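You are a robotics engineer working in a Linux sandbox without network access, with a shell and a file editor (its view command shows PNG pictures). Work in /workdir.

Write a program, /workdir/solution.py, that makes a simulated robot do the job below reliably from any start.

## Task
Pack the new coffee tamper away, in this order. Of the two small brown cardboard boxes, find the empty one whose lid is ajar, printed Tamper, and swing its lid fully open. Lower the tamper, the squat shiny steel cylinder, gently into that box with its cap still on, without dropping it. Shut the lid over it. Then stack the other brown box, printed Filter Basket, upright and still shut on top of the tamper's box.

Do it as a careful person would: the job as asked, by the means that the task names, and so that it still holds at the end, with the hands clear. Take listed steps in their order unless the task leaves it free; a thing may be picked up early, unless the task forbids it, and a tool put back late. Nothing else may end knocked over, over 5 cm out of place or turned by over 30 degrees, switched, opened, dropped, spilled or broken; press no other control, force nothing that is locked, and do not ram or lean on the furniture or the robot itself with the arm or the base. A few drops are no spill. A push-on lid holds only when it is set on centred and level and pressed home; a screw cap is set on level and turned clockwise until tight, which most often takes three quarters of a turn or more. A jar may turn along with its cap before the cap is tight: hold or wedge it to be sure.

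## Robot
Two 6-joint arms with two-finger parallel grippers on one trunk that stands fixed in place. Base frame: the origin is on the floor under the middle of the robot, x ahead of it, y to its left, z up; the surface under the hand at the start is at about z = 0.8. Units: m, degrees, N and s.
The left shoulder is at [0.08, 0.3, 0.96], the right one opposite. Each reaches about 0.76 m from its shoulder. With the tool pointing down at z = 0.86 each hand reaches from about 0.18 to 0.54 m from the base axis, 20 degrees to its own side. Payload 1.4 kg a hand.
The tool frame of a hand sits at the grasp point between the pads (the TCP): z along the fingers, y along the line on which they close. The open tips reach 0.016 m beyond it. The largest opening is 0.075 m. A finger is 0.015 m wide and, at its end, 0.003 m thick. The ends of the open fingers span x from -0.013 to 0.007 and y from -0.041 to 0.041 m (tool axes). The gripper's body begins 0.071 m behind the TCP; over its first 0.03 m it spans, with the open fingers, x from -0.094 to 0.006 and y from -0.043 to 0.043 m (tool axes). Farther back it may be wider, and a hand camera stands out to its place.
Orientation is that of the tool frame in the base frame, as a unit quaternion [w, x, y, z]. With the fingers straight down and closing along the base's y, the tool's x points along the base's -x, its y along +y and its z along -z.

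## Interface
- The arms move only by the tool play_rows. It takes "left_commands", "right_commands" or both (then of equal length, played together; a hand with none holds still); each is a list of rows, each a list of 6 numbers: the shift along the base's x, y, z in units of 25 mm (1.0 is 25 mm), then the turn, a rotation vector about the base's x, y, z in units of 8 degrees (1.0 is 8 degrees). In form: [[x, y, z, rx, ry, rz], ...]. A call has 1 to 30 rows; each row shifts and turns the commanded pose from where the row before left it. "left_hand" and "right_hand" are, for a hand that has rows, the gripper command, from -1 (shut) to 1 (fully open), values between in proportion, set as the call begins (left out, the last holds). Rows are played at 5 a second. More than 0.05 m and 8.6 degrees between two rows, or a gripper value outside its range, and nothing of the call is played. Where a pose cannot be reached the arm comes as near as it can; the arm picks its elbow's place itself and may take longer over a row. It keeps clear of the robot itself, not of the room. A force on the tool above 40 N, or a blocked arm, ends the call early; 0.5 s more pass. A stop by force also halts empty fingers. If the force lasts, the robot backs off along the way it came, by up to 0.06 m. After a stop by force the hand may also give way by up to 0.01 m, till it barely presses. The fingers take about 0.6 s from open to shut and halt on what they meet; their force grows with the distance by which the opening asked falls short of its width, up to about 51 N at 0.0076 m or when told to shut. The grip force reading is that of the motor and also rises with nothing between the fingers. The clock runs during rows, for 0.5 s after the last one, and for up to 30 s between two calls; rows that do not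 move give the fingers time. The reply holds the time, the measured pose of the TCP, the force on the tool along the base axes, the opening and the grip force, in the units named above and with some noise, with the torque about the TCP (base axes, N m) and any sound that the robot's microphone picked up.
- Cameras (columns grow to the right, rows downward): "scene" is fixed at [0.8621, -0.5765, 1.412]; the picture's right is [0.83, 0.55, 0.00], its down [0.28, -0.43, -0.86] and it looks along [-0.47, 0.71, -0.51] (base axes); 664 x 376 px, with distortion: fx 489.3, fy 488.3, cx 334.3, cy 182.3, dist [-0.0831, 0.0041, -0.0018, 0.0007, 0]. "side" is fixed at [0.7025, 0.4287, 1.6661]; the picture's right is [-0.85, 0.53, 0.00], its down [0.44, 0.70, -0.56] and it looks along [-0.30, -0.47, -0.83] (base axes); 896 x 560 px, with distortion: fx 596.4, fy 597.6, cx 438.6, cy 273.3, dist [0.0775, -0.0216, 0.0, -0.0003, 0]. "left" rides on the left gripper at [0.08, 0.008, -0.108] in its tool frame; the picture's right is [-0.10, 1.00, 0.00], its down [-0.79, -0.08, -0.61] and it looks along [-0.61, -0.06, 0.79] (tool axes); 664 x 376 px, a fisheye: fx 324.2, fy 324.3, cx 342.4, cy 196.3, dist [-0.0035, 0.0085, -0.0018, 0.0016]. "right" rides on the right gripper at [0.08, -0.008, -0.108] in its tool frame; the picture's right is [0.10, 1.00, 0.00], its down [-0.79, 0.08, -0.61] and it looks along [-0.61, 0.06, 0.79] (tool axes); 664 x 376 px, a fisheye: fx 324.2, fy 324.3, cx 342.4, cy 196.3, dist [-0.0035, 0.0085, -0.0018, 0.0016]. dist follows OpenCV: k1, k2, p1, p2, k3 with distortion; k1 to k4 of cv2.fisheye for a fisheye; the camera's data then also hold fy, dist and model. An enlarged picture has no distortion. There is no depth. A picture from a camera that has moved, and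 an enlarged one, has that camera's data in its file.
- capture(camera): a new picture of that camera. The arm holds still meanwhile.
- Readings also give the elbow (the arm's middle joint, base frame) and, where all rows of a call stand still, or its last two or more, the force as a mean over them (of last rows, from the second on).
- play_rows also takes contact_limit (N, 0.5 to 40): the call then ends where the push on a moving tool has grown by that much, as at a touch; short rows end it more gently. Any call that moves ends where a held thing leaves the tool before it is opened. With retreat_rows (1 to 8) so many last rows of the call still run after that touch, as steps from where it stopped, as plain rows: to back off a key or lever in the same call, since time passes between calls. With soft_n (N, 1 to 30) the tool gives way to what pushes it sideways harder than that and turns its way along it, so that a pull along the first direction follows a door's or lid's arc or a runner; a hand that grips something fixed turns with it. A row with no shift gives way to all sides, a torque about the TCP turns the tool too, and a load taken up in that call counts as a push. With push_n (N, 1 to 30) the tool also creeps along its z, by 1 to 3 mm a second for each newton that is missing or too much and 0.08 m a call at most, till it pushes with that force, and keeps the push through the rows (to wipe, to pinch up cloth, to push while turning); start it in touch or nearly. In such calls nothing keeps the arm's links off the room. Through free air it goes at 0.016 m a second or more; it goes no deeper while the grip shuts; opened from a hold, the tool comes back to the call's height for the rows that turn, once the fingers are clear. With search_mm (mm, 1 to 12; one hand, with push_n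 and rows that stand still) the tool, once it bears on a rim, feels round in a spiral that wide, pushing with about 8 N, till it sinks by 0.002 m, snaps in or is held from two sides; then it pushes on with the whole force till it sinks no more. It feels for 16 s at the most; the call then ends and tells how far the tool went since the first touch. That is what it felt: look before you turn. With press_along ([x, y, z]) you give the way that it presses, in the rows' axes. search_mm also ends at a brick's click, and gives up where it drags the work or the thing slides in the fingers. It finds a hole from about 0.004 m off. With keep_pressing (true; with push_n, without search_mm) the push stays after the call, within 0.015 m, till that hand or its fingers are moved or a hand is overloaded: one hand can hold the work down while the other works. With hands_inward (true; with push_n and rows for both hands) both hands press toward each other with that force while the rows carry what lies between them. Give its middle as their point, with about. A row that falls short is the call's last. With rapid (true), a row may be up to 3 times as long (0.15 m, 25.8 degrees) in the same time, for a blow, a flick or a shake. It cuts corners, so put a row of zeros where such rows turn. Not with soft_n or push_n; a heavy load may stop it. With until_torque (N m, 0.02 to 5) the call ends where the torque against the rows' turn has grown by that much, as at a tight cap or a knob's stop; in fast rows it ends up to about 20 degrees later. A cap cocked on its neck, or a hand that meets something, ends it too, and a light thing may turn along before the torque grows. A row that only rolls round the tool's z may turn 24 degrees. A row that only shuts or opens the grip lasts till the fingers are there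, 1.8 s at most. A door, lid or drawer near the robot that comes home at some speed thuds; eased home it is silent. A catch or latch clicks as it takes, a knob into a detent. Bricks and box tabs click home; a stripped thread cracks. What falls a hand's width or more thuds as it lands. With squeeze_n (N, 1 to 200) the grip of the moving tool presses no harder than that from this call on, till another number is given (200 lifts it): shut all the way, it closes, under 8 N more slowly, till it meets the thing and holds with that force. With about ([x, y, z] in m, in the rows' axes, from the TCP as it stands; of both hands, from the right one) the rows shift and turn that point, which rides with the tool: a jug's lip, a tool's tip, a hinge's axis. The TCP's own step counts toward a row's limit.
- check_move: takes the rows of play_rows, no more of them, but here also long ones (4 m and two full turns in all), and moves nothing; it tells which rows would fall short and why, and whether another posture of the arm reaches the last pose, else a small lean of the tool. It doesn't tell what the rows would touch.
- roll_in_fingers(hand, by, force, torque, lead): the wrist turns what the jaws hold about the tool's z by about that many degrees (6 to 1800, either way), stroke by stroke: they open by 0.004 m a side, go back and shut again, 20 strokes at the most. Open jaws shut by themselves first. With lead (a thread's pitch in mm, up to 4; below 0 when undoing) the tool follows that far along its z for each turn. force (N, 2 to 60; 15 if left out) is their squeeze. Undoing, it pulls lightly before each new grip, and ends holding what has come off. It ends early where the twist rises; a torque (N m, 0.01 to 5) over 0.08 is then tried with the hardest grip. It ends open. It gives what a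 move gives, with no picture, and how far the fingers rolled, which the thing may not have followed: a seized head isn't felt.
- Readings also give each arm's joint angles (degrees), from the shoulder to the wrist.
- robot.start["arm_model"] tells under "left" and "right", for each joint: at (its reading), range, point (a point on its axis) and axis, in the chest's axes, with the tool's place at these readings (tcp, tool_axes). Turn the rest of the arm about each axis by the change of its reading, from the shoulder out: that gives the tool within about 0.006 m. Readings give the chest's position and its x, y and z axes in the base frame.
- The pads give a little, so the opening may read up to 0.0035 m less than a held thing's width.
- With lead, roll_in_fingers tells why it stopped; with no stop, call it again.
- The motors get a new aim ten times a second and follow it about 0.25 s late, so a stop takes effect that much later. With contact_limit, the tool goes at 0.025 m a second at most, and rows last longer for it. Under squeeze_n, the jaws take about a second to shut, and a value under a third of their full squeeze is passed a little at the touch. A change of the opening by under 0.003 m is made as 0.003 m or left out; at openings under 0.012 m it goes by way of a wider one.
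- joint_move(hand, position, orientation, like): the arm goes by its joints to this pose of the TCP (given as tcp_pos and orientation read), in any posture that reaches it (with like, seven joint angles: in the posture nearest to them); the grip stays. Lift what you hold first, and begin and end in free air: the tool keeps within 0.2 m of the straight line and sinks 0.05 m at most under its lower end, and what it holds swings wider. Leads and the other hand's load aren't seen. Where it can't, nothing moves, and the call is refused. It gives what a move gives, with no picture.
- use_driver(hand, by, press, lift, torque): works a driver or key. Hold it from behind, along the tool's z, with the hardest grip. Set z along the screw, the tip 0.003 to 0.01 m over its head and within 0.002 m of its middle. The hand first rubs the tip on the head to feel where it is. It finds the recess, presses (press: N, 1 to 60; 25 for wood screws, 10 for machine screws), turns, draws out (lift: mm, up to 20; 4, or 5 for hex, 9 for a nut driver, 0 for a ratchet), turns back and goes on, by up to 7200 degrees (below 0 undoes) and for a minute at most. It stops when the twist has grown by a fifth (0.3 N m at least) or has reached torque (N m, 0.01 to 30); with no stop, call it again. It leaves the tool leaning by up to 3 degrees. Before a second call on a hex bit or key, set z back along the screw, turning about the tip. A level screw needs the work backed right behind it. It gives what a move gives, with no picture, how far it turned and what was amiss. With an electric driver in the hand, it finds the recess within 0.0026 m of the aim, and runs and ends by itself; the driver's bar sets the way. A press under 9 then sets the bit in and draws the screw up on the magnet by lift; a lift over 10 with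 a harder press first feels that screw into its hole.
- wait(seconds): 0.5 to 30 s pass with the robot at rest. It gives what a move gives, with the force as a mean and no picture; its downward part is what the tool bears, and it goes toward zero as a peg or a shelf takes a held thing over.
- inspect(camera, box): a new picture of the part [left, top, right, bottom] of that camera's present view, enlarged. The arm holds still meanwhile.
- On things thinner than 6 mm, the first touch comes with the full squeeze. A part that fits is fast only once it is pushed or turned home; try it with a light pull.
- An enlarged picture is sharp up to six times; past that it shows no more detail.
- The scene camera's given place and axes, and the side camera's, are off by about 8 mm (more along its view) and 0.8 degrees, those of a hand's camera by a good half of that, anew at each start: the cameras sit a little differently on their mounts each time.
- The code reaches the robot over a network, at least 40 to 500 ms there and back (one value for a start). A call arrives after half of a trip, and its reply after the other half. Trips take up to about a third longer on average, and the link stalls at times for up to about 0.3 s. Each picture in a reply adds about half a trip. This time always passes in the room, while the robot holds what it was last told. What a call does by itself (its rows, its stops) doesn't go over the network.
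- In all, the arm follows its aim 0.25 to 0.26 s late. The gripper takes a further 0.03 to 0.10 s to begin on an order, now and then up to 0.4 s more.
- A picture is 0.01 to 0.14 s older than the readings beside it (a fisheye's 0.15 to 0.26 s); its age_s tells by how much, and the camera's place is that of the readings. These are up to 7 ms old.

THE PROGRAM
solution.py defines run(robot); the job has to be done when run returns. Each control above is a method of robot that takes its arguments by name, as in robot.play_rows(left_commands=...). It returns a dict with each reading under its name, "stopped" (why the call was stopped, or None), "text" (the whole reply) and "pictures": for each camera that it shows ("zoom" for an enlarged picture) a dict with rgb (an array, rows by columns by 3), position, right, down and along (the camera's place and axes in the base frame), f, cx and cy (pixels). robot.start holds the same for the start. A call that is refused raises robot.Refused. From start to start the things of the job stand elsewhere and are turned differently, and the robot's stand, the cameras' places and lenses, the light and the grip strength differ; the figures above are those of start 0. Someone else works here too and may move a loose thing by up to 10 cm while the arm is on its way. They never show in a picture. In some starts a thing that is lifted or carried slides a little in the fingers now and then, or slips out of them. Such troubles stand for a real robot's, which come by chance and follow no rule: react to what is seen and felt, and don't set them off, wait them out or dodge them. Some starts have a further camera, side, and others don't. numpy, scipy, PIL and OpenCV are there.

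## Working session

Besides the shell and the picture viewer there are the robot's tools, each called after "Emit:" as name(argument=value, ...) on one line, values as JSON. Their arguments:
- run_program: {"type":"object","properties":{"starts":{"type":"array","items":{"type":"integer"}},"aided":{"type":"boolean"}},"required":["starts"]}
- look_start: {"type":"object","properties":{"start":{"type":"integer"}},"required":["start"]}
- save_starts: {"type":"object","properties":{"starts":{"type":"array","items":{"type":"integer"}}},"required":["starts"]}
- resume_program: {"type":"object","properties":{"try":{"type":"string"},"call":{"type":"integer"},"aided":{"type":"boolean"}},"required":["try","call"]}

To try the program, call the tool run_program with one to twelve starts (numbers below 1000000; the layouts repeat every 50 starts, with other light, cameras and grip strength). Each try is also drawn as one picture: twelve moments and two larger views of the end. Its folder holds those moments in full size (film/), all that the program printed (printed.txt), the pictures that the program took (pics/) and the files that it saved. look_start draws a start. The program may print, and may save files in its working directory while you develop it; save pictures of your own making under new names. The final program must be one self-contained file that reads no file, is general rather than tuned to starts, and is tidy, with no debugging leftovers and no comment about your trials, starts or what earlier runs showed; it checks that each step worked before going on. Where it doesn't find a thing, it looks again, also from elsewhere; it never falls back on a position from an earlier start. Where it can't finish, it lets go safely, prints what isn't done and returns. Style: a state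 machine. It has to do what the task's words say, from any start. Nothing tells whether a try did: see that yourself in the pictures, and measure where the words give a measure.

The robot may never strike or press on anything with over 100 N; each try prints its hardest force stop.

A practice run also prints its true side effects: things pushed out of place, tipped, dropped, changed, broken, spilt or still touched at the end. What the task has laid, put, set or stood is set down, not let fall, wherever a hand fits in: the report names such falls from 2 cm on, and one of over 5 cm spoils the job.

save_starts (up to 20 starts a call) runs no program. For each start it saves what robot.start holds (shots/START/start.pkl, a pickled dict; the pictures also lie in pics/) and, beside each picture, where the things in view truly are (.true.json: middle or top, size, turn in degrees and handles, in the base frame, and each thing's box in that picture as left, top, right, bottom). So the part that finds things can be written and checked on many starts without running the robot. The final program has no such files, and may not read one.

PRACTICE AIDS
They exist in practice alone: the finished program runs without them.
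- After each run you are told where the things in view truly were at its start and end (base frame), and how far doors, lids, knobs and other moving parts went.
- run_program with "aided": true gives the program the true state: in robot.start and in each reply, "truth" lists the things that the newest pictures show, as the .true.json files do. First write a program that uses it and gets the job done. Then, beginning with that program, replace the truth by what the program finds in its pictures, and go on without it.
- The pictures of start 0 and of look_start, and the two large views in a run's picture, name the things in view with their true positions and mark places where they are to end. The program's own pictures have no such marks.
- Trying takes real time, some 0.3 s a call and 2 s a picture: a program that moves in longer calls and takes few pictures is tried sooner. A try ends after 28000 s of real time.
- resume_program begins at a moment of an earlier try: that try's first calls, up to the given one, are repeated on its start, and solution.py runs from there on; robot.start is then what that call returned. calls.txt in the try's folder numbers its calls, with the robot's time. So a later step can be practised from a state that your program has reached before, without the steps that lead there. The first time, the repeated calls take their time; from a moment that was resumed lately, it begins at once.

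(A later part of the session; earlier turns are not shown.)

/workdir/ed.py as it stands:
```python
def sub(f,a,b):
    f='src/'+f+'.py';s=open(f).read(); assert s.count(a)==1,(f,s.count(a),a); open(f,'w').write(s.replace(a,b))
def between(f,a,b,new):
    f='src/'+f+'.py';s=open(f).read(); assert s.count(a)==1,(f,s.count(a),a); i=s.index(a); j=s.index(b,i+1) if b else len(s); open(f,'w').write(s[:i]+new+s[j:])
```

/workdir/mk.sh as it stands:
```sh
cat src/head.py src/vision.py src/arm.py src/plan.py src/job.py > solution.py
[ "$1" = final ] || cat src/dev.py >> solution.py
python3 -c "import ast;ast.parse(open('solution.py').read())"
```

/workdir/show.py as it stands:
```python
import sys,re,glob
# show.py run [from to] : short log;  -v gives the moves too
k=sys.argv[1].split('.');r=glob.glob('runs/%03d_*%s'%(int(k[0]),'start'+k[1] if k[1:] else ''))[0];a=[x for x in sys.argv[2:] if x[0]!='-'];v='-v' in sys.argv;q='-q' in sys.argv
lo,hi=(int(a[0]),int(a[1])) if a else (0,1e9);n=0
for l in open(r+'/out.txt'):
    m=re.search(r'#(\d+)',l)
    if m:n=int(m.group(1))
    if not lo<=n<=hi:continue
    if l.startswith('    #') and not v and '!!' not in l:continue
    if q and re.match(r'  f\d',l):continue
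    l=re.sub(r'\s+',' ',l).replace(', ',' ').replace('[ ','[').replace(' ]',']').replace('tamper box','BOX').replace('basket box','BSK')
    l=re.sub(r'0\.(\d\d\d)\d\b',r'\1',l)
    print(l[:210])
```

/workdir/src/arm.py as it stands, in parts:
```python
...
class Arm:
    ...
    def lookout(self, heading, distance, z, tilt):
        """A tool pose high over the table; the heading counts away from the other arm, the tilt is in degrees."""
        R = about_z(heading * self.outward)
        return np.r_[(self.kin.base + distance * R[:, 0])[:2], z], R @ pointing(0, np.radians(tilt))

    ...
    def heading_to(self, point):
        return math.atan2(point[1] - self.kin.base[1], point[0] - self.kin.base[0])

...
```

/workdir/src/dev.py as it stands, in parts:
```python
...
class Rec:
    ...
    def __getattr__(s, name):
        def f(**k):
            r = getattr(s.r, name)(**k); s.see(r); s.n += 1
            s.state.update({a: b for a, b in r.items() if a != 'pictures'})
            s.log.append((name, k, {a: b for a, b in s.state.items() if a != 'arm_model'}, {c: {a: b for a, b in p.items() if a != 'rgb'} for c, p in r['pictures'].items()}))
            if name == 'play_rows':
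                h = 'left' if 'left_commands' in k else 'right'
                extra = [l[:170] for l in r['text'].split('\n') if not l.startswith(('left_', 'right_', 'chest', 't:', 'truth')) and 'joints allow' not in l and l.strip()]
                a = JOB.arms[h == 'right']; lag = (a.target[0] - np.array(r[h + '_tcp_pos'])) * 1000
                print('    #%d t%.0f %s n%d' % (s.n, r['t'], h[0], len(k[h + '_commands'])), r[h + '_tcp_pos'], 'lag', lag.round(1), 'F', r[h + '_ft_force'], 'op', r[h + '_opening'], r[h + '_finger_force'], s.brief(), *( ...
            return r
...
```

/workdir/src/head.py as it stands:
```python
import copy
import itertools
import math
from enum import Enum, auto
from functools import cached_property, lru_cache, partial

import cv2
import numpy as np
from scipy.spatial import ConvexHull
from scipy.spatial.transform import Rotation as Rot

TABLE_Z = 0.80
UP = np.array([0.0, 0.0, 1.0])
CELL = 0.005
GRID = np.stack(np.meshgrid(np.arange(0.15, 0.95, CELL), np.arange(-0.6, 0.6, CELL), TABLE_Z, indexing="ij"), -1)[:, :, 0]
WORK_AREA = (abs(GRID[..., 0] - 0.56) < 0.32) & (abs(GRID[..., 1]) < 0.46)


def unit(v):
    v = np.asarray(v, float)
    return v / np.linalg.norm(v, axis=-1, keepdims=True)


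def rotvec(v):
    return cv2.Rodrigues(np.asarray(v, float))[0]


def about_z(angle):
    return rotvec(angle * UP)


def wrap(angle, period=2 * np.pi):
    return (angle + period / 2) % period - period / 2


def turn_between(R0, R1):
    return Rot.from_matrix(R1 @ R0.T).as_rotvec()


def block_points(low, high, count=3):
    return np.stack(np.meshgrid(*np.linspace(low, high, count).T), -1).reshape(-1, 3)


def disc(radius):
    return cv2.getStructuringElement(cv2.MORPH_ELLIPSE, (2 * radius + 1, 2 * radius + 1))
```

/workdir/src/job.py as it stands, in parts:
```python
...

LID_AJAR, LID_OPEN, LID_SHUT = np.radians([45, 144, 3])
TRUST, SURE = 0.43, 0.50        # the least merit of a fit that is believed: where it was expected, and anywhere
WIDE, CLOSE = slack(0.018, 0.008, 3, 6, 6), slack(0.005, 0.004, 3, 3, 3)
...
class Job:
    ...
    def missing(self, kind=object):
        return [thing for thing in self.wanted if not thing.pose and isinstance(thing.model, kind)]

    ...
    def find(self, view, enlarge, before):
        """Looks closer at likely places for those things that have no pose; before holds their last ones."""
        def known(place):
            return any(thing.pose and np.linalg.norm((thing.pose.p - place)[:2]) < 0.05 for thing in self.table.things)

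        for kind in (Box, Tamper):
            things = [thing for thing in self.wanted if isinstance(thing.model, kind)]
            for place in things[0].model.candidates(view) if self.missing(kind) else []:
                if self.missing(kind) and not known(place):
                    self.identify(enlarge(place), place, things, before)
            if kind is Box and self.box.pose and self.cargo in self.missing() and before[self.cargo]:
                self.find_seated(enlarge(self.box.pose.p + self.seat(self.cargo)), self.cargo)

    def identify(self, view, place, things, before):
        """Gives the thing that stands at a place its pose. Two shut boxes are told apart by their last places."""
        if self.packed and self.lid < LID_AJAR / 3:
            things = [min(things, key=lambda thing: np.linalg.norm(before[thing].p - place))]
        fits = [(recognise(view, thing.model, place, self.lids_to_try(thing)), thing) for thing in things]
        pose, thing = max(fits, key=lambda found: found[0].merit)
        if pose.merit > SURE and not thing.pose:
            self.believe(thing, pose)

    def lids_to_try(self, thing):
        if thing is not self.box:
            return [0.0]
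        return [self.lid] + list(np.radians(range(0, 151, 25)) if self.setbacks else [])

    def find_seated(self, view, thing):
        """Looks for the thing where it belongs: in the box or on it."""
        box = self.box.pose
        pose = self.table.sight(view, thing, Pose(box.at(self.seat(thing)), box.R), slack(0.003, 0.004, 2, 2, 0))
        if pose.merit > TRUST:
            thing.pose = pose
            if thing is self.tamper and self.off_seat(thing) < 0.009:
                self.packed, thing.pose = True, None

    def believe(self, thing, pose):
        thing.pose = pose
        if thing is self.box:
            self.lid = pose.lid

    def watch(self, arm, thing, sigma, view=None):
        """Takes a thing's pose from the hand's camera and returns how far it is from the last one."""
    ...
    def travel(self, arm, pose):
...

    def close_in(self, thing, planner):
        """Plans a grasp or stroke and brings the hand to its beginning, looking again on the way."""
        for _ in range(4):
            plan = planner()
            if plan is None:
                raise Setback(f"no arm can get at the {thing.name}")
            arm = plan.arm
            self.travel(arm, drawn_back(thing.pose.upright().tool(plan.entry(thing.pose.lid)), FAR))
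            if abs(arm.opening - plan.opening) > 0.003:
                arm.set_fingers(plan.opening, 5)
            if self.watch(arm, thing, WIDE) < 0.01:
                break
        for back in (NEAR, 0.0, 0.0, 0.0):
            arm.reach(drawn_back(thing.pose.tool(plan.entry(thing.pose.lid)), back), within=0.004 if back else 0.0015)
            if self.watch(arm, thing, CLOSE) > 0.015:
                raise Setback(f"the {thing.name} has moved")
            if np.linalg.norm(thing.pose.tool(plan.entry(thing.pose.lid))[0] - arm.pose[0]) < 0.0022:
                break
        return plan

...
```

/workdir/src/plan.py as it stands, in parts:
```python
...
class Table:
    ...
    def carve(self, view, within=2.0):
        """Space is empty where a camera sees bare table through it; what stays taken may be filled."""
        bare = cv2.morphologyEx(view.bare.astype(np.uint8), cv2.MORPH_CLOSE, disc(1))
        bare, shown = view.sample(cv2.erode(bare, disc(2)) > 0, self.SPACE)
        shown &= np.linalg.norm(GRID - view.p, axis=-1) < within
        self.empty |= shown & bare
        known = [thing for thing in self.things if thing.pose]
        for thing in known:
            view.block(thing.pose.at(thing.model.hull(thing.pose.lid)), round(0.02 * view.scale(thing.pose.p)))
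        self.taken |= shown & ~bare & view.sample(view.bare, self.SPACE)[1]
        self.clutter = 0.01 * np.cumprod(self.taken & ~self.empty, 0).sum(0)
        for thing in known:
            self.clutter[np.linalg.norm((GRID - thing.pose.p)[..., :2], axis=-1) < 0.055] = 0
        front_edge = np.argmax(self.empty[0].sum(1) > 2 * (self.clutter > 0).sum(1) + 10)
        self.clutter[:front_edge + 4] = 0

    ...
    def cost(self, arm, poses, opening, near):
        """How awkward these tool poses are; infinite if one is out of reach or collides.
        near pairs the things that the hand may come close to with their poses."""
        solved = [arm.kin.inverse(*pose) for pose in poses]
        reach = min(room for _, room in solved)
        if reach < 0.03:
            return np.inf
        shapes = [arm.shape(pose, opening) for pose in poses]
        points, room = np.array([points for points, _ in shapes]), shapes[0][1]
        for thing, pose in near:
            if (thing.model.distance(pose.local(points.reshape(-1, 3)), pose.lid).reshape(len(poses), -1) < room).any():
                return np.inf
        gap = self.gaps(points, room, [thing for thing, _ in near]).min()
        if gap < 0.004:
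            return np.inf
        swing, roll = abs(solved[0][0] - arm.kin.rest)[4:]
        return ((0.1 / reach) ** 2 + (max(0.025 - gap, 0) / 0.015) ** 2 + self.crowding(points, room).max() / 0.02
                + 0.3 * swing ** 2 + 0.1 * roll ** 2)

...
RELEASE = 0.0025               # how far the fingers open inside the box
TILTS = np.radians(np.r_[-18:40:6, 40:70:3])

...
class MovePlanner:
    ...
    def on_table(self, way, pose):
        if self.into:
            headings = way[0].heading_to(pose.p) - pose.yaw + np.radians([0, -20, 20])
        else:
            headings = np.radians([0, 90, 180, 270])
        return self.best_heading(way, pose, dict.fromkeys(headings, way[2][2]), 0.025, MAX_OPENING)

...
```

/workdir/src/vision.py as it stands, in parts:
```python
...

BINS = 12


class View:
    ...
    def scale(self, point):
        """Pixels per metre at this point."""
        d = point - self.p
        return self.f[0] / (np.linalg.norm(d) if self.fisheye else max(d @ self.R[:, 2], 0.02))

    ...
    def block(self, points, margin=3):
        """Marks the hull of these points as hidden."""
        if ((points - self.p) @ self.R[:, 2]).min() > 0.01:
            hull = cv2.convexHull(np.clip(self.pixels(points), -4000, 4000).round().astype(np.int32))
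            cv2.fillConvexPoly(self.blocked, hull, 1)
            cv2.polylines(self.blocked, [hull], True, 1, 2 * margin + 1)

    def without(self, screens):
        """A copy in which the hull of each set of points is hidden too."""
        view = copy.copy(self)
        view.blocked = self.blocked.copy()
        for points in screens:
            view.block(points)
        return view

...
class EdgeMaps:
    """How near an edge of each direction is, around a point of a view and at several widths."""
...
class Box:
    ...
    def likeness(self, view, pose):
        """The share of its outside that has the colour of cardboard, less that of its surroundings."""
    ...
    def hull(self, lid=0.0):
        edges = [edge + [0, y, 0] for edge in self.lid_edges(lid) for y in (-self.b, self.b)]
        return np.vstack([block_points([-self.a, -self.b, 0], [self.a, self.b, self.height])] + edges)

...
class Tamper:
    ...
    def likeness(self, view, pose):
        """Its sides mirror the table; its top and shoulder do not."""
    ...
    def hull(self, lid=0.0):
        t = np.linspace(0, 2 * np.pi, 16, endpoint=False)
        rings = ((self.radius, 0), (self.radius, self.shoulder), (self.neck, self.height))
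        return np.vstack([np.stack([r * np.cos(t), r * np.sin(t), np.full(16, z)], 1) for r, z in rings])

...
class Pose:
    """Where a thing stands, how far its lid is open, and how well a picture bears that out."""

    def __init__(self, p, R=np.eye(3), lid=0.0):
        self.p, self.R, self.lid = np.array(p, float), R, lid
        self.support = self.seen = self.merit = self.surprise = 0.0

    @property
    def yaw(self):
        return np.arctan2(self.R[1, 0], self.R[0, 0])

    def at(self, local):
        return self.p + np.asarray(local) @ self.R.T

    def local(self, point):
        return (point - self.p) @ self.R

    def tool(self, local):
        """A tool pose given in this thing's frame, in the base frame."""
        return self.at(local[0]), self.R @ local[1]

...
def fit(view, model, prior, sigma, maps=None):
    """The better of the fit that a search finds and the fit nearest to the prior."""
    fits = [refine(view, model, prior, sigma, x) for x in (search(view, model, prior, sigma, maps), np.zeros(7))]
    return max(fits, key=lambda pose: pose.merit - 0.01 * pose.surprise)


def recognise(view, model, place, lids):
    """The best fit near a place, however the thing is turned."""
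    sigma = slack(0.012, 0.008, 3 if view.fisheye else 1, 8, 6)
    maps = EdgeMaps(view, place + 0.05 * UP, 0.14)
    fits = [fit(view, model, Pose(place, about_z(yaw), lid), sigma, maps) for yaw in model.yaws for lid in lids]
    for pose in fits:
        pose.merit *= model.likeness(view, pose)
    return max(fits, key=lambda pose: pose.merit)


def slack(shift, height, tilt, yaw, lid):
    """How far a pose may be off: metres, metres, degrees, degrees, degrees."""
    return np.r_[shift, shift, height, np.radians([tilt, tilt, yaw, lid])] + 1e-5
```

```bash
cd /workdir && python3 - <<'E'
from ed import *
sub('plan','''        for thing in known:
            view.block(thing.pose.at(thing.model.hull(thing.pose.lid)), round(0.02 * view.scale(thing.pose.p)))
''','''        for thing in known:
            view = view.without([thing.pose.at(thing.model.hull(thing.pose.lid))], round(0.02 * view.scale(thing.pose.p)))
''')
sub('vision','def without(self, screens):','def without(self, screens, margin=3):')
sub('vision','            view.block(points)\n','            view.block(points, margin)\n')
sub('job','self.cargo in self.missing() and before[self.cargo]:','self.cargo in self.missing() and self.move:')
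between('vision','def recognise(','def slack','''def recognise(view, model, place, lids):
    """The best fit near a place, however the thing is turned. An open box has all the edges of a shut one and more,
    so a raised lid wins where the picture bears it out nearly as well."""
    sigma = slack(0.012, 0.008, 3 if view.fisheye else 1, 8, 6)
    maps, fits = EdgeMaps(view, place + 0.05 * UP, 0.14), []
    for lid in lids:
        for yaw in model.yaws:
            fits.append(fit(view, model, Pose(place, about_z(yaw), lid), sigma, maps))
            fits[-1].merit *= model.likeness(view, fits[-1])
        best = max(fits, key=lambda pose: pose.merit + 0.1 * (pose.lid > LID_RAISED))
        if not 0.33 < best.merit < 0.68:
            break
    return best


''')
sub('vision','BINS = 12\n','BINS = 12\nLID_SHUT, LID_RAISED, LID_AJAR, LID_OPEN = np.radians([3, 15, 45, 144])\n')
sub('job','LID_AJAR, LID_OPEN, LID_SHUT = np.radians([45, 144, 3])\n','')
between('job','    def identify','    def find_seated','''    def identify(self, view, place, things, before):
        """Gives the thing that stands at a place its pose. Two shut boxes are told apart by their last places."""
        if self.packed and self.lid < LID_RAISED:
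            things = [min(things, key=lambda thing: np.linalg.norm(before[thing].p - place))]
        for thing in things:
            lids = [self.lid, *np.radians(range(150, 0, -25))] if thing is self.box and self.setbacks else [self.lid]
            pose = recognise(view, thing.model, place, lids if thing is self.box else [0.0])
            if pose.merit > SURE and (thing is not self.box or pose.lid > LID_RAISED or len(things) == 1):
                if not thing.pose:
                    self.believe(thing, pose)
                return

''')
sub('plan','TILTS = np.radians(np.r_[-18:40:6, 40:70:3])','TILTS = np.radians(np.r_[-18:40:6, 40:62:3, 63:73:2])')
sub('plan','np.radians([0, -20, 20])','np.radians([0, -12, 12, -24, 24])')
sub('plan','if reach < 0.03:','if reach < 0.02:')
sub('plan','''        if gap < 0.004:
''','''        if gap < 0:
''')
sub('plan','(max(0.025 - gap, 0) / 0.015) ** 2','(max(0.025 - gap, 0) / 0.012) ** 2')
sub('job','''            plan = planner()
            if plan is None:
''','''            plan = planner() or self.look_closer(thing) or planner()
            if plan is None:
''')
sub('job','''    def close_in(''','''    def look_closer(self, thing):
        """Takes a thing's pose anew from the nearer hand."""
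        arm = min(self.arms, key=lambda arm: np.linalg.norm(thing.pose.p - arm.kin.base))
        distance = np.clip(np.linalg.norm((thing.pose.p - arm.kin.base)[:2]) - 0.1, 0.25, 0.56)
        heading = arm.heading_to(thing.pose.p) * arm.outward
        self.travel(arm, arm.lookout(heading, distance, 0.96, np.interp(distance, [0.25, 0.56], [10, 50])))
        self.watch(arm, thing, WIDE)

    def close_in(''')
E
sh mk.sh
```

```text
(no output)
```

```bash
cd /workdir && python3 - <<'E'
from ed import *
between('job','    def identify','    def find_seated','''    def identify(self, view, place, things, before):
        """Gives the thing that stands at a place its pose. Two shut boxes are told apart by their last places."""
        shut = self.packed and self.lid < LID_RAISED
        if shut:
            things = [min(things, key=lambda thing: np.linalg.norm(before[thing].p - place))]
        lids = [self.lid, *np.radians(range(150, 0, -25))] if self.setbacks else [self.lid]
        fits = [(recognise(view, thing.model, place, lids if thing is self.box else [0.0]), thing) for thing in things]
        fits = [(pose, thing) for pose, thing in fits if shut or thing is not self.box or pose.lid > LID_RAISED]
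        pose, thing = max(fits, key=lambda found: found[0].rank, default=(Pose(place), None))
        if pose.merit > SURE and not thing.pose:
            self.believe(thing, pose)

''')
between('vision','def recognise(','def slack','''def recognise(view, model, place, lids):
    """The best fit near a place, however the thing is turned; further lids are tried only while it is doubtful."""
    sigma = slack(0.012, 0.008, 3 if view.fisheye else 1, 8, 6)
    maps, fits = EdgeMaps(view, place + 0.05 * UP, 0.14), []
    for lid in lids:
        for yaw in model.yaws:
            fits.append(fit(view, model, Pose(place, about_z(yaw), lid), sigma, maps))
            fits[-1].merit *= model.likeness(view, fits[-1])
        best = max(fits, key=lambda pose: pose.rank)
        if not 0.4 < best.rank < 0.75:
            break
    return best


''')
sub('vision','''    def at(self, local):''','''    @property
    def rank(self):
        """An open box has all the edges of a shut one and more, so a raised lid counts for a little extra."""
        return self.merit + 0.1 * (self.lid > LID_RAISED)

    def at(self, local):''')
E
sh mk.sh
```

```text
(no output)
```

Emit:
run_program(starts=[0,1,2], aided=true)

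```text
start 0: the program ran to its end; ended at 350 s after 118 calls; force stops 0; side effects: none; picture: runs/017_start0/film.png
truly, at the start (base frame, m): tamper box lid middle [0.422, -0.026, 0.894], turned to 44.3 degrees (shut 0.0, open 150.0); coffee tamper middle [0.651, 0.008, 0.845], turned -70.0 degrees; tamper box middle [0.417, -0.029, 0.834], turned 122.0 degrees; basket box middle [0.696, 0.19, 0.832], turned -74.0 degrees; tamping mat middle [0.56, -0.38, 0.803], turned -86.0 degrees; espresso cup middle [0.525, 0.46, 0.828], turned 180.0 degrees; espresso cup middle [0.54, 0.55, 0.828], turned 110.0 degrees; milk pitcher middle [0.651, 0.435, 0.847], turned 60.0 degrees; basket box lid middle [0.7, 0.191, 0.864], turned to -0.0 degrees (shut 0.0, open 150.0); teaspoon middle [0.715, -0.41, 0.807], turned -10.0 degrees; kitchen scale middle [0.58, -0.61, 0.809], turned -90.0 degrees; bubble wrap middle [0.644, 0.031, 0.803], its own corners [[0.595, 0.128, 0.809], [0.597, -0.067, 0.809], [0.703, -0.07, 0.803], [0.695, 0.129, 0.803]], 100% lying open; kitchen scale tare button middle [0.494, -0.665, 0.819], slid to -0.0 (shut 0.0, open 0.002); tamper cap middle [0.651, 0.008, 0.818], turned -70.0 degrees; sugar bowl middle [0.74, -0.495, 0.82], turned -90.0 degrees
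truly, at the end (base frame, m): tamper box lid middle [0.422, -0.026, 0.894], turned to 44.3 degrees (shut 0.0, open 150.0); coffee tamper middle [0.651, 0.008, 0.845], turned -70.0 degrees; tamper box middle [0.417, -0.029, 0.834], turned 122.0 degrees; basket box middle [0.696, 0.19, 0.832], turned -74.0 degrees; espresso cup middle [0.525, 0.46, 0.828], turned 180.0 degrees; tamping mat middle [0.56, -0.38, 0.803], turned -86.0 degrees; espresso cup middle [0.54, 0.55, 0.828], turned 110.0 degrees; milk pitcher middle [0.651, 0.435, 0.847], turned 60.0 degrees; kitchen scale tare button middle [0.494, -0.665, 0.819], slid to -0.0 (shut 0.0, open 0.002)
truly, parts that move: tamper box lid turns from 0 (shut) to 150 (open) degrees: 44.3 at the start, 44.3 to 44.3 on the way, 44.3 at the end; basket box lid turns from 0 (shut) to 150 (open) degrees: -0 at the start, -0 to -0 on the way, -0 at the end; kitchen scale tare button slides from 0 (shut) to 2 (open) mm: -0 at the start, -0 to -0 on the way, -0 at the end; brew lever turns from 0 (shut) to 62 (open) degrees: -0 at the start, -0 to -0 on the way, -0 at the end; steam wand turns from 0 (shut) to 55 (open) degrees: -0 at the start, -0 to -0 on the way, -0 at the end; steam knob turns from 0 (shut) to 120 (open) degrees: 0 at the start, 0 to 0 on the way, 0 at the end

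start 1: the program ran to its end; ended at 455 s after 263 calls; force stops 0; side effects: none; picture: runs/017_start1/film.png
truly, at the start (base frame, m): tamper box lid middle [0.613, -0.25, 0.894], turned to 44.3 degrees (shut 0.0, open 150.0); coffee tamper middle [0.701, -0.042, 0.845], turned -70.0 degrees; tamper box middle [0.609, -0.247, 0.834], turned 52.0 degrees; basket box middle [0.758, 0.247, 0.832], turned -28.0 degrees; espresso cup middle [0.575, 0.41, 0.828], turned 180.0 degrees; tamping mat middle [0.61, -0.43, 0.803], turned -86.0 degrees; espresso cup middle [0.59, 0.5, 0.828], turned 110.0 degrees; milk pitcher middle [0.701, 0.385, 0.847], turned 60.0 degrees; basket box lid middle [0.76, 0.251, 0.864], turned to -0.0 degrees (shut 0.0, open 150.0); tamper cap middle [0.701, -0.042, 0.818], turned -70.0 degrees; bubble wrap middle [0.694, -0.019, 0.803], its own corners [[0.645, 0.078, 0.809], [0.647, -0.117, 0.809], [0.753, -0.12, 0.803], [0.745, 0.079, 0.803]], 100% lying open; teaspoon middle [0.765, -0.46, 0.807], turned -10.0 degrees; brew lever middle [0.647, 0.62, 1.048], turned to -0.0 degrees (shut 0.0, open 62.0); kitchen scale middle [0.63, -0.66, 0.809], turned -90.0 degrees; kitchen scale tare button middle [0.544, -0.715, 0.819], slid to -0.0 (shut 0.0, open 0.002)
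truly, at the end (base frame, m): tamper box lid middle [0.611, -0.246, 0.868], turned to -0.0 degrees (shut 0.0, open 150.0); tamper box middle [0.615, -0.248, 0.834], turned 52.0 degrees; basket box middle [0.612, -0.247, 0.901], turned -125.0 degrees; basket box lid middle [0.616, -0.25, 0.934], turned to -0.0 degrees (shut 0.0, open 150.0); espresso cup middle [0.575, 0.41, 0.828], turned 180.0 degrees; espresso cup middle [0.59, 0.5, 0.828], turned 110.0 degrees; tamping mat middle [0.61, -0.43, 0.803], turned -86.0 degrees
truly, parts that move: tamper box lid turns from 0 (shut) to 150 (open) degrees: 44.3 at the start, -0 to 150 on the way, -0 at the end; basket box lid turns from 0 (shut) to 150 (open) degrees: -0 at the start, -0 to 1 on the way, -0 at the end; brew lever turns from 0 (shut) to 62 (open) degrees: -0 at the start, -0 to -0 on the way, -0 at the end; kitchen scale tare button slides from 0 (shut) to 2 (open) mm: -0 at the start, -0 to -0 on the way, -0 at the end; steam wand turns from 0 (shut) to 55 (open) degrees: -0 at the start, -0 to -0 on the way, -0 at the end; steam knob turns from 0 (shut) to 120 (open) degrees: 0 at the start, 0 to 0 on the way, 0 at the end

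start 2: the program ran to its end; ended at 506 s after 235 calls; force stops 0; side effects: none; picture: runs/017_start2/film.png
truly, at the start (base frame, m): tamper box lid middle [0.586, 0.02, 0.894], turned to 44.3 degrees (shut 0.0, open 150.0); coffee tamper middle [0.751, 0.058, 0.845], turned -70.0 degrees; tamper box middle [0.591, 0.022, 0.834], turned -73.0 degrees; basket box middle [0.623, 0.322, 0.832], turned -137.0 degrees; basket box lid middle [0.626, 0.319, 0.864], turned to -0.0 degrees (shut 0.0, open 150.0); tamping mat middle [0.66, -0.33, 0.803], turned -86.0 degrees; espresso cup middle [0.625, 0.51, 0.828], turned 180.0 degrees; kitchen scale tare button middle [0.594, -0.615, 0.819], slid to -0.0 (shut 0.0, open 0.002); espresso cup middle [0.64, 0.6, 0.828], turned 110.0 degrees; kitchen scale middle [0.68, -0.56, 0.809], turned -90.0 degrees; milk pitcher middle [0.751, 0.485, 0.847], turned 60.0 degrees; bubble wrap middle [0.744, 0.081, 0.803], its own corners [[0.695, 0.178, 0.809], [0.697, -0.017, 0.809], [0.803, -0.02, 0.803], [0.795, 0.179, 0.803]], 100% lying open; tamper cap middle [0.751, 0.058, 0.818], turned -70.0 degrees
truly, at the end (base frame, m): tamper box lid middle [0.594, 0.024, 0.868], turned to -0.0 degrees (shut 0.0, open 150.0); coffee tamper middle [0.588, 0.023, 0.842], turned -78.0 degrees; tamper box middle [0.59, 0.023, 0.834], turned -72.0 degrees; basket box middle [0.586, 0.021, 0.901], turned 103.0 degrees; right table drawer middle [0.524, -0.4, 0.707], slid to 0.0 (shut 0.0, open 0.28); basket box lid middle [0.582, 0.021, 0.934], turned to -0.0 degrees (shut 0.0, open 150.0); tamping mat middle [0.66, -0.33, 0.803], turned -86.0 degrees; espresso cup middle [0.625, 0.51, 0.828], turned 180.0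 degrees
truly, parts that move: tamper box lid turns from 0 (shut) to 150 (open) degrees: 44.3 at the start, -0 to 150 on the way, -0 at the end; basket box lid turns from 0 (shut) to 150 (open) degrees: -0 at the start, -0 to 0.1 on the way, -0 at the end; kitchen scale tare button slides from 0 (shut) to 2 (open) mm: -0 at the start, -0 to -0 on the way, -0 at the end; brew lever turns from 0 (shut) to 62 (open) degrees: -0 at the start, -0 to -0 on the way, -0 at the end; steam wand turns from 0 (shut) to 55 (open) degrees: -0 at the start, -0 to -0 on the way, -0 at the end; right table drawer slides from 0 (shut) to 280 (open) mm: 0 at the start, 0 to 0 on the way, 0 at the end
```

```bash
cd /workdir && cat > st.py <<'E'
import sys,re,glob
for r in sorted(glob.glob('runs/%03d_*'%int(sys.argv[1])),key=lambda r:int(r.split('start')[1])):
    o=[]
    for l in open(r+'/out.txt'):
        l=l.strip()
        if l.startswith('=='):o.append(l[3:].replace(' #','')[:].replace('PREPARE0','').replace('_LID','').replace('SET_ASIDE','ASIDE').replace('LOWER_IN','IN').replace('RECOVER','REC').replace('SURVEY','SUR'))
        elif l.startswith('#'):
            if '!!' in l:o.append('{'+l.split()[0]+l.split('!!')[1][2:50]+'}')
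        elif l.startswith('cpu'):o.append(l[:7])
        elif not re.match(r'f\d|plan',l):o.append('<'+(l.split(': ',1)[-1][:70] if not l.startswith('The tamper is') else 'OK')+'>')
    print(r[5:],' '.join(o))
E
python3 st.py 17
```

```text
017_start0  SUR6 OPEN21 <the lid is not fully open> REC52 SUR56 OPEN71 <the tamper box isn't where it was last seen> REC74 SUR78 OPEN93 <the tamper box isn't where it was last seen> REC95 SUR99 OPEN112 <the tamper box isn't where it was last seen> GIVE_UP114 <open the tamper's box; lower the tamper into it; shut its lid; stack t> REC114 cpu 142
017_start1  SUR6 OPEN12 PICK31 ASIDE52 PICK64 IN76 SHUT103 {#117'heard: thud']} PICK121 {#132'stops so far: 1', 'stopped in row 3 (left hand)} <the left arm stopped in row 3 (left hand): the arm was blocked (hand o> REC132 {#133'stops so far: 1']} {#134'stops so far: 1']} {#135'stops so far: 1']} {#136'stops so far: 1']} SUR136 PICK141 {#142'stops so far: 1']} {#144'stops so far: 1']} {#146'stops so far: 1']} {#148'stops so far: 1']} <the basket box has moved> REC149 {#150'stops so far: 1']} {#151'stops so far: 1']} {#152'stops so far: 1']} {#153'stops so far: 1']} SUR153 PICK158 {#159'stops so far: 1']} {#161'stops so far: 1']} {#163'stops so far: 1']} {#165'stops so far: 1']} {#166'stops so far: 1']} {#167'stops so far: 1']} <the basket box has moved> REC168 {#169'stops so far: 1']} {#170'stops so far: 1']} {#171'stops so far: 1']} {#172'stops so far: 1']} SUR172 PICK177 {#178'stops so far: 1']} {#180'stops so far: 1']} {#182'stops so far: 1']} {#184'stops so far: 1']} {#186'stops so far: 1']} {#188'stops so far: 1']} {#190'stops so far: 1']} {#192'stops so far: 1']} {#194'stops so far: 1']} {#195'stops so far: 1']} {#196'stops so far: 1']} {#197'stops so far: 1']} {#198'stops so far: 1']}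 {#199'stops so far: 1']} {#200'stops so far: 1']} {#202'stops so far: 1']} {#204'stops so far: 1']} {#205'stops so far: 1']} ASIDE206 {#207'stops so far: 1']} {#208'stops so far: 1']} {#210'stops so far: 1']} {#211'stops so far: 1']} {#212'stops so far: 1']} {#213'stops so far: 1']} {#214'stops so far: 1']} {#215'stops so far: 1']} {#216'stops so far: 1']} {#217'stops so far: 1']} {#218'stops so far: 1']} {#219'stops so far: 1']} {#220'stops so far: 1']} {#221'stops so far: 1']} PICK222 {#223'stops so far: 1']} {#224'stops so far: 1']} {#226'stops so far: 1']} {#228'stops so far: 1']} {#230'stops so far: 1']} {#231'stops so far: 1']} {#233'stops so far: 1']} {#234'stops so far: 1']} {#235'stops so far: 1']} {#237'stops so far: 1']} {#239'stops so far: 1']} {#240'stops so far: 1']} STACK241 {#242'stops so far: 1']} {#244'stops so far: 1']} {#245'stops so far: 1']} {#247'stops so far: 1']} {#249'stops so far: 1']} {#250'stops so far: 1']} {#251'stops so far: 1']} {#252'stops so far: 1']} {#253'stops so far: 1']} {#254'stops so far: 1']} {#255'stops so far: 1']} {#256'stops so far: 1']} {#257'stops so far: 1']} {#258'stops so far: 1']} <the tamper box isn't where it was last seen> GIVE_UP259 <stack the basket box on it.> REC259 {#260'stops so far: 1']} {#261'stops so far: 1']} {#262'stops so far: 1']} {#263'stops so far: 1']} cpu 35 
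017_start2  SUR6 OPEN13 PICK36 <the tamper isn't where it was last seen> REC38 SUR42 PICK49 {#71'stops so far: 1', 'stopped in row 8 (left hand)} <the left arm stopped in row 8 (left hand): the arm was blocked; the co> REC71 {#72'stops so far: 1']} SUR73 ASIDE78 {#79'stops so far: 1']} {#80'stops so far: 1']} {#82'stops so far: 1']} {#83'stops so far: 1']} {#84'stops so far: 1']} {#85'stops so far: 1']} {#86'stops so far: 1']} {#87'stops so far: 1']} {#88'stops so far: 1']} {#89'stops so far: 1']} {#90'stops so far: 1']} {#91'stops so far: 1']} OPEN92 {#93'stops so far: 1']} {#94'stops so far: 1']} {#96'stops so far: 1']} {#98'stops so far: 1']} <the tamper box isn't where it was last seen> REC99 {#100'stops so far: 1']} {#101'stops so far: 1']} {#102'stops so far: 1']} {#103'stops so far: 1']} SUR103 PICK111 {#112'stops so far: 1']} {#114'stops so far: 1']} {#116'stops so far: 1']} {#118'stops so far: 1']} {#119'stops so far: 1']} {#121'stops so far: 1']} {#123'stops so far: 1']} {#124'stops so far: 1']} IN125 {#126'stops so far: 1']} {#128'stops so far: 1']} {#129'stops so far: 1']} {#130'stops so far: 1']} {#132'stops so far: 1']} {#133'stops so far: 1']} {#134'stops so far: 1']} {#135'stops so far: 1']} {#136'stops so far: 1']} {#137'stops so far: 1']} {#138'stops so far: 1']} {#140'stops so far: 1']} {#141'stops so far: 1']} {#143'stops so far: 1']} {#144'stops so far: 1']} {#145'stops so far: 1']} {#146'stops so far: 1']} {#147'stops so far: 1']} {#148'stops so far: 1']} {#149'stops so far: 1']} {#151'stops so far: 1']} {#152'stops so far: 1']} {#153'stops so far: 1']} {#154'stops so far: 1']} {#155'stops so far: 1']} {#156'stops so far: 1']} {#158'stops so far: 1']} {#159'stops so far: 1']} {#160'stops so far: 1']} {#161'stops so far: 1']} {#162'stops so far: 1']}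 {#163'stops so far: 1']} {#164'stops so far: 1']} {#165'stops so far: 1']} {#166'stops so far: 1']} {#167'stops so far: 1']} {#168'stops so far: 1']} {#169'stops so far: 1']} {#170'stops so far: 1']} {#172'stops so far: 1']} SHUT173 {#174'stops so far: 1']} {#175'stops so far: 1']} {#177'stops so far: 1']} {#179'stops so far: 1']} {#180'stops so far: 1']} {#181'stops so far: 1']} {#182'stops so far: 1']} {#183'stops so far: 1']} {#184'stops so far: 1']} {#186'stops so far: 1']} {#187'stops so far: 1']} {#188'stops so far: 1']} {#189'stops so far: 1']} {#190'stops so far: 1']} {#191'stops so far: 1']} {#192'heard: thud', 'stops so far: 1']} {#193'stops so far: 1']} {#194'stops so far: 1']} {#195'stops so far: 1']} PICK196 {#197'stops so far: 1']} {#198'stops so far: 1']} {#200'stops so far: 1']} {#202'stops so far: 1']} {#203'stops so far: 1']} {#205'stops so far: 1']} {#206'stops so far: 1']} {#207'stops so far: 1']} {#209'stops so far: 1']} {#211'stops so far: 1']} {#212'stops so far: 1']} STACK213 {#214'stops so far: 1']} {#216'stops so far: 1']} {#217'stops so far: 1']} {#218'stops so far: 1']} {#219'stops so far: 1']} {#221'stops so far: 1']} {#223'stops so far: 1']} {#224'stops so far: 1']} {#225'stops so far: 1']} {#226'stops so far: 1']} {#227'stops so far: 1']} {#228'stops so far: 1']} {#229'stops so far: 1']} {#230'stops so far: 1']} <the tamper box isn't where it was last seen> GIVE_UP231 <stack the basket box on it.> REC231 {#232'stops so far: 1']} {#233'stops so far: 1']} {#234'stops so far: 1']} {#235'stops so far: 1']} cpu 63 
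```

```bash
cd /workdir && sed -i "s/'chest', 't:', 'truth'))/'chest', 't:', 'truth', 'stops so'))/" src/dev.py && sed -i "s/ !! \['stops so far: [0-9]*'\]//; s/'stops so far: [0-9]*', //" runs/017*/out.txt; python3 show.py 17.0 0 24 | grep -v 'rec tamper' | cut -c1-130; echo; python3 show.py 17.1 121 137 -v | cut -c1-290 | grep -v 'rec '; python3 show.py 17.1 256 260 | cut -c1-130
```

```text
== PREPARE #0 
== SURVEY #6 
 f0 #8 rec BOX [740. 9.9 798.9] yaw 27.3 tilt [-1.7 0.5] lid 43.8 m0.20 s0.26 v1.00 ERR [321.3 39.5 -1.1] y-4.7 l-0.5 
 f1 #8 rec BSK [750.4 30.2 791.8] yaw 44.0 tilt [0.8 -0.5] lid 0.0 m0.20 s0.35 v1.00 ERR [55.2 -160.4 -8.2] y28.0 l0.0 
 f2 #9 rec BOX [690.7 187.2 793.1] yaw -74.0 tilt [1.2 0.8] lid 18.7 m0.74 s0.77 v1.00 ERR [274.9 217. -7.] y-16.0 l-25.6 
 f3 #9 rec BSK [691.6 187. 795.5] yaw 15.8 tilt [-0.4 -0.5] lid 0.0 m0.80 s0.83 v1.00 ERR [-4.8 -3.6 -4.5] y-0.2 l0.0 
 f4 #10 rec BOX [408.8 -33.7 795.1] yaw -147.8 tilt [-0.4 -0.3] lid 44.2 m0.81 s0.89 v1.00 ERR [-8.6 -5. -4.9] y0.2 l-0.1 
 f5 #10 rec BSK [405.9 -37.4 787.7] yaw 32.5 tilt [-1.1 -2.3] lid 0.0 m0.60 s0.67 v1.00 ERR [-291.2 -229.9 -12.3] y16.5 l0.0 
 f7 #13 rec BOX [727.9 81. 815.4] yaw 105.8 tilt [-0.2 0.6] lid 28.2 m0.31 s0.41 v1.00 ERR [310.7 110.6 15.4] y-16.2 l-16.1 
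 f8 #13 rec BSK [753.8 64.7 781.4] yaw 44.8 tilt [-1. -0.4] lid 0.0 m0.17 s0.40 v1.00 ERR [56.7 -125.7 -18.6] y28.8 l0.0 
 f9 #14 rec BOX [415.6 -10.4 795.7] yaw -148.2 tilt [-0.2 -0.4] lid 43.8 m0.80 s0.86 v1.00 ERR [-1.6 18.2 -4.3] y-0.2 l-0.5 
 f10 #14 rec BSK [429.4 -25.3 812.8] yaw 32.9 tilt [-1.4 1.] lid 0.0 m0.44 s0.51 v1.00 ERR [-268.1 -214.3 12.8] y16.9 l0.0 
 f11 #15 rec BOX [415. -9.6 794.6] yaw -148.2 tilt [-0.3 -0.4] lid 43.9 m0.81 s0.87 v1.00 ERR [-2.4 19. -5.4] y-0.2 l-0.4 
 f12 #15 rec BSK [411.9 -7.3 788.6] yaw 31.8 tilt [-2.8 3.6] lid 0.0 m0.55 s0.68 v1.00 ERR [-287.1 -193.5 -11.6] y15.8 l0.0 
 f13 #16 rec BOX [240.4 -8.1 810.2] yaw -70.0 tilt [1.6 -1.] lid 18.1 m0.07 s0.28 v1.00 ERR [-174.9 19.9 10.2] y-12.0 l-26.2 
 f14 #16 rec BSK [218.8 -41.8 804.9] yaw -1.1 tilt [0.2 -1.] lid 0.0 m0.12 s0.41 v1.00 ERR [-476.9 -232.8 4.9] y-17.1 l0.0 
 f15 #18 rec BOX [822.4 -11.1 798.1] yaw -132.4 tilt [6.5 -3.1] lid 18.9 m0.17 s0.43 v0.58 ERR [412.2 14.7 -2.4] y15.6 l-25.4 
 f16 #18 rec BSK [811.1 -11.9 786.9] yaw 64.3 tilt [-1.3 -0.2] lid 0.0 m0.23 s0.52 v1.00 ERR [113.7 -202.1 -13.1] y-41.7 l0.0 
 f17 #18 rec BOX [416.5 -36. 796.4] yaw -60.2 tilt [0.2 -1.] lid 19.8 m0.65 s0.78 v0.64 ERR [-0.3 -8.1 -3.6] y-2.2 l-24.5 
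 f18 #18 rec BSK [415.6 -34.6 798.7] yaw 30.6 tilt [1.4 -2.1] lid 0.0 m0.70 s0.78 v0.67 ERR [-278.9 -226.8 -1.4] y14.6 l0.0 
 f19 #18 rec BOX [763.1 -174.6 781.9] yaw 143.5 tilt [2.5 -1.6] lid 14.3 m0.22 s0.47 v0.93 ERR [348.7 -147.3 -18.2] y21.5 l-30.0 
 f20 #18 rec BSK [754.3 -168.6 799.4] yaw 60.0 tilt [1.3 5.] lid 0.0 m0.16 s0.53 v0.82 ERR [59.7 -353.3 -0.8] y44.0 l0.0 
 f21 #18 rec BOX [695.4 -30.5 801.9] yaw 64.5 tilt [-0.7 -0.8] lid 16.8 m0.05 s0.39 v1.00 ERR [277.7 -2.4 1.9] y32.5 l-27.5 
 f22 #18 rec BSK [699.8 -35.4 797.] yaw 63.0 tilt [-2.2 1.8] lid 0.0 m0.05 s0.39 v1.00 ERR [1.5 -223.5 -3.1] y-43.0 l0.0 
 f23 #20 rec BOX [835.4 11.8 782.1] yaw -20.5 tilt [-2.6 2.8] lid 19.1 m0.17 s0.46 v0.91 ERR [415.7 43.8 -18.1] y37.5 l-25.2 
 f24 #20 rec BSK [822.1 -2.4 807.9] yaw 68.2 tilt [1.1 -2.8] lid 0.0 m0.19 s0.46 v1.00 ERR [127.2 -195.4 7.8] y-37.8 l0.0 
 f25 #20 rec BOX [820.1 -149.3 781.7] yaw 60.0 tilt [2.6 -2.7] lid 2.1 m0.29 s0.52 v1.00 ERR [405.8 -123. -18.4] y28.0 l-42.2 
 f26 #20 rec BSK [783.6 -172.6 805.9] yaw 47.5 tilt [1.3 -3.] lid 0.0 m0.16 s0.58 v1.00 ERR [88.9 -365.8 5.8] y31.5 l0.0 
 f27 #20 rec BOX [709.3 187.5 806.6] yaw 15.0 tilt [-3.8 -1.1] lid -0.3 m0.72 s0.80 v1.00 ERR [288.2 215.4 6.4] y-17.0 l-44.6 
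 f28 #20 rec BSK [708.2 187.7 809.4] yaw 14.6 tilt [-3. -1.3] lid 0.0 m0.71 s0.78 v1.00 ERR [9.1 -3.7 9.3] y-1.4 l0.0 
== OPEN_LID #21 
 plan ('left' 'tilt 62' 'over -5' 0.0) 
 f29 #24 fit BOX [696.7 188.1 802.9] yaw -74.9 tilt [-0.6 -3.8] lid -1.4 m0.69 s0.69 v1.00 ERR [279. 213. 2.7] y-16.9 l-45.7 
 plan ('left' 'tilt 54' 'over -7' 0.075) 

 f42 #121 fit BOX [619.9 -249.1 803.9] yaw 141.8 tilt [-1.5 0.2] lid -1.0 m0.78 s0.78 v0.80 ERR [3.3 -0.8 3.8] y-0.2 l-1.0 
== PICK #121 
 plan ('left' 58 (0.046 -0.016 1.0) 270 'cost 3.7' [0.43 0.0 0.8] 'turn' 0) 
 #122 t213 r n15 [268 -321 994] lag [0.5 0. -4.1] F [1.6 0.7 1.5] op 0.075 0.1 | B[615 -248 834]/0 L-0.0 [758 247 832]/0 
 #123 t218 l n19 [0.674 286 917] lag [1.7 -1.4 1.1] F [-6.1 0.0 0.0] op 0.075 0.1 | B[615 -248 834]/0 L-0.0 [758 247 832]/0 
 f43 #124 fit BSK [767.2 247.6 791.7] yaw 59.2 tilt [-1.4 -4.6] lid 0.0 m0.91 s0.91 v0.85 ERR [7.7 -4.3 -8.5] y-2.8 l0.0 
 plan ('left' 61 (0.046 -0.016 1.0) 270 'cost 6.3' [0.43 0.0 0.8] 'turn' 0) 
 #125 t220 l n3 [689 287 908] lag [0.7 0.3 0.8] F [-6.9 -0.5 -0.5] op 0.075 0.1 | B[615 -248 834]/0 L-0.0 [758 247 832]/0 
 f44 #126 fit BSK [769.5 251. 791.9] yaw 59.6 tilt [-1.4 -4.7] lid 0.0 m0.89 s0.89 v0.83 ERR [10. -1. -8.3] y-2.4 l0.0 
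 #127 t223 l n8 [722 271 880] lag [-0.6 -0.2 -1.9] F [-8.8 0.5 0.3] op 0.075 0.0 | B[615 -248 834]/0 L-0.0 [758 247 832]/0 
 f45 #128 fit BSK [766.3 249. 791.1] yaw 61.4 tilt [1.3 -6.5] lid 0.0 m0.88 s0.88 v1.00 ERR [9.6 -4.8 -9.3] y-0.6 l0.0 
 #129 t226 l n8 [758 0.253 875] lag [-10.9 -0. -24.3] F [4.4 0.4 1.6] op 0.075 0.0 | B[615 -248 834]/0 L-0.0 [758 247 832]/0 
 #130 t227 l n3 [758 252 873] lag [-9.1 0.7 -18.6] F [-6.5 0.5 4.9] op 0.075 0.0 | B[615 -248 834]/0 L-0.0 [758 247 832]/0 
 #131 t228 l n3 [758 0.25 872] lag [-8.7 2.3 -17.5] F [-1.2 0.0 6.8] op 0.075 0.0 | B[615 -248 834]/0 L-0.0 [758 247 832]/0 
 #132 t230 l n3 [763 247 877] lag [-13.8 2.1 -23.4] F [3.8 0.5 0.2] op 0.075 0.0 | B[615 -248 834]/0 L-0.0 [758 247 832]/0 !! ['stopped in row 3 (left hand): the arm was blocked (hand on something outside); the
PICK: the left arm stopped in row 3 (left hand): the arm was blocked (hand on something outside); the commanded pose is now the measured one 
== RECOVER #132 
 #133 t232 l n7 [762 248 876] lag [0.8 -0.2 1.2] F [3.3 0.3 0.0] op 0.075 0.0 | B[615 -248 834]/0 L-0.0 [758 247 832]/0 
 #134 t233 l n4 [762 248 876] lag [0.9 -0.2 1.3] F [3.3 1.0 0.7] op 0.075 0.1 | B[615 -248 834]/0 L-0.0 [758 247 832]/0 
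 #135 t236 l n9 [720 268 0.914] lag [2.1 -1. 1.2] F [7.0 -0.6 -0.3] op 0.075 0.0 | B[615 -248 834]/0 L-0.0 [758 247 832]/0 
 #136 t241 l n21 [272 323 996] lag [-3.3 -2.3 -6.3] F [2.4 0.1 1.5] op 0.075 0.1 | B[615 -248 834]/0 L-0.0 [758 247 832]/0 
== SURVEY #136 
 f89 #259 fit BSK [612.8 -247.3 873.] yaw -124.7 tilt [-0.9 0.9] lid 0.0 m0.75 s0.75 v0.85 ERR [-0.2 0.6 4.] y0.3 l0.0 
 f90 #259 fit BOX [612.2 -253.1 803.8] yaw 143.0 tilt [0.2 -0.3] lid -1.8 m0.00 s0.00 v0.00 ERR [-2.6 -5.4 3.8] y1.0 l-1.8 
STACK: the BOX isn't where it was last seen 
== GIVE_UP #259 
Not done: stack the BSK on it. 
== RECOVER #259 
```

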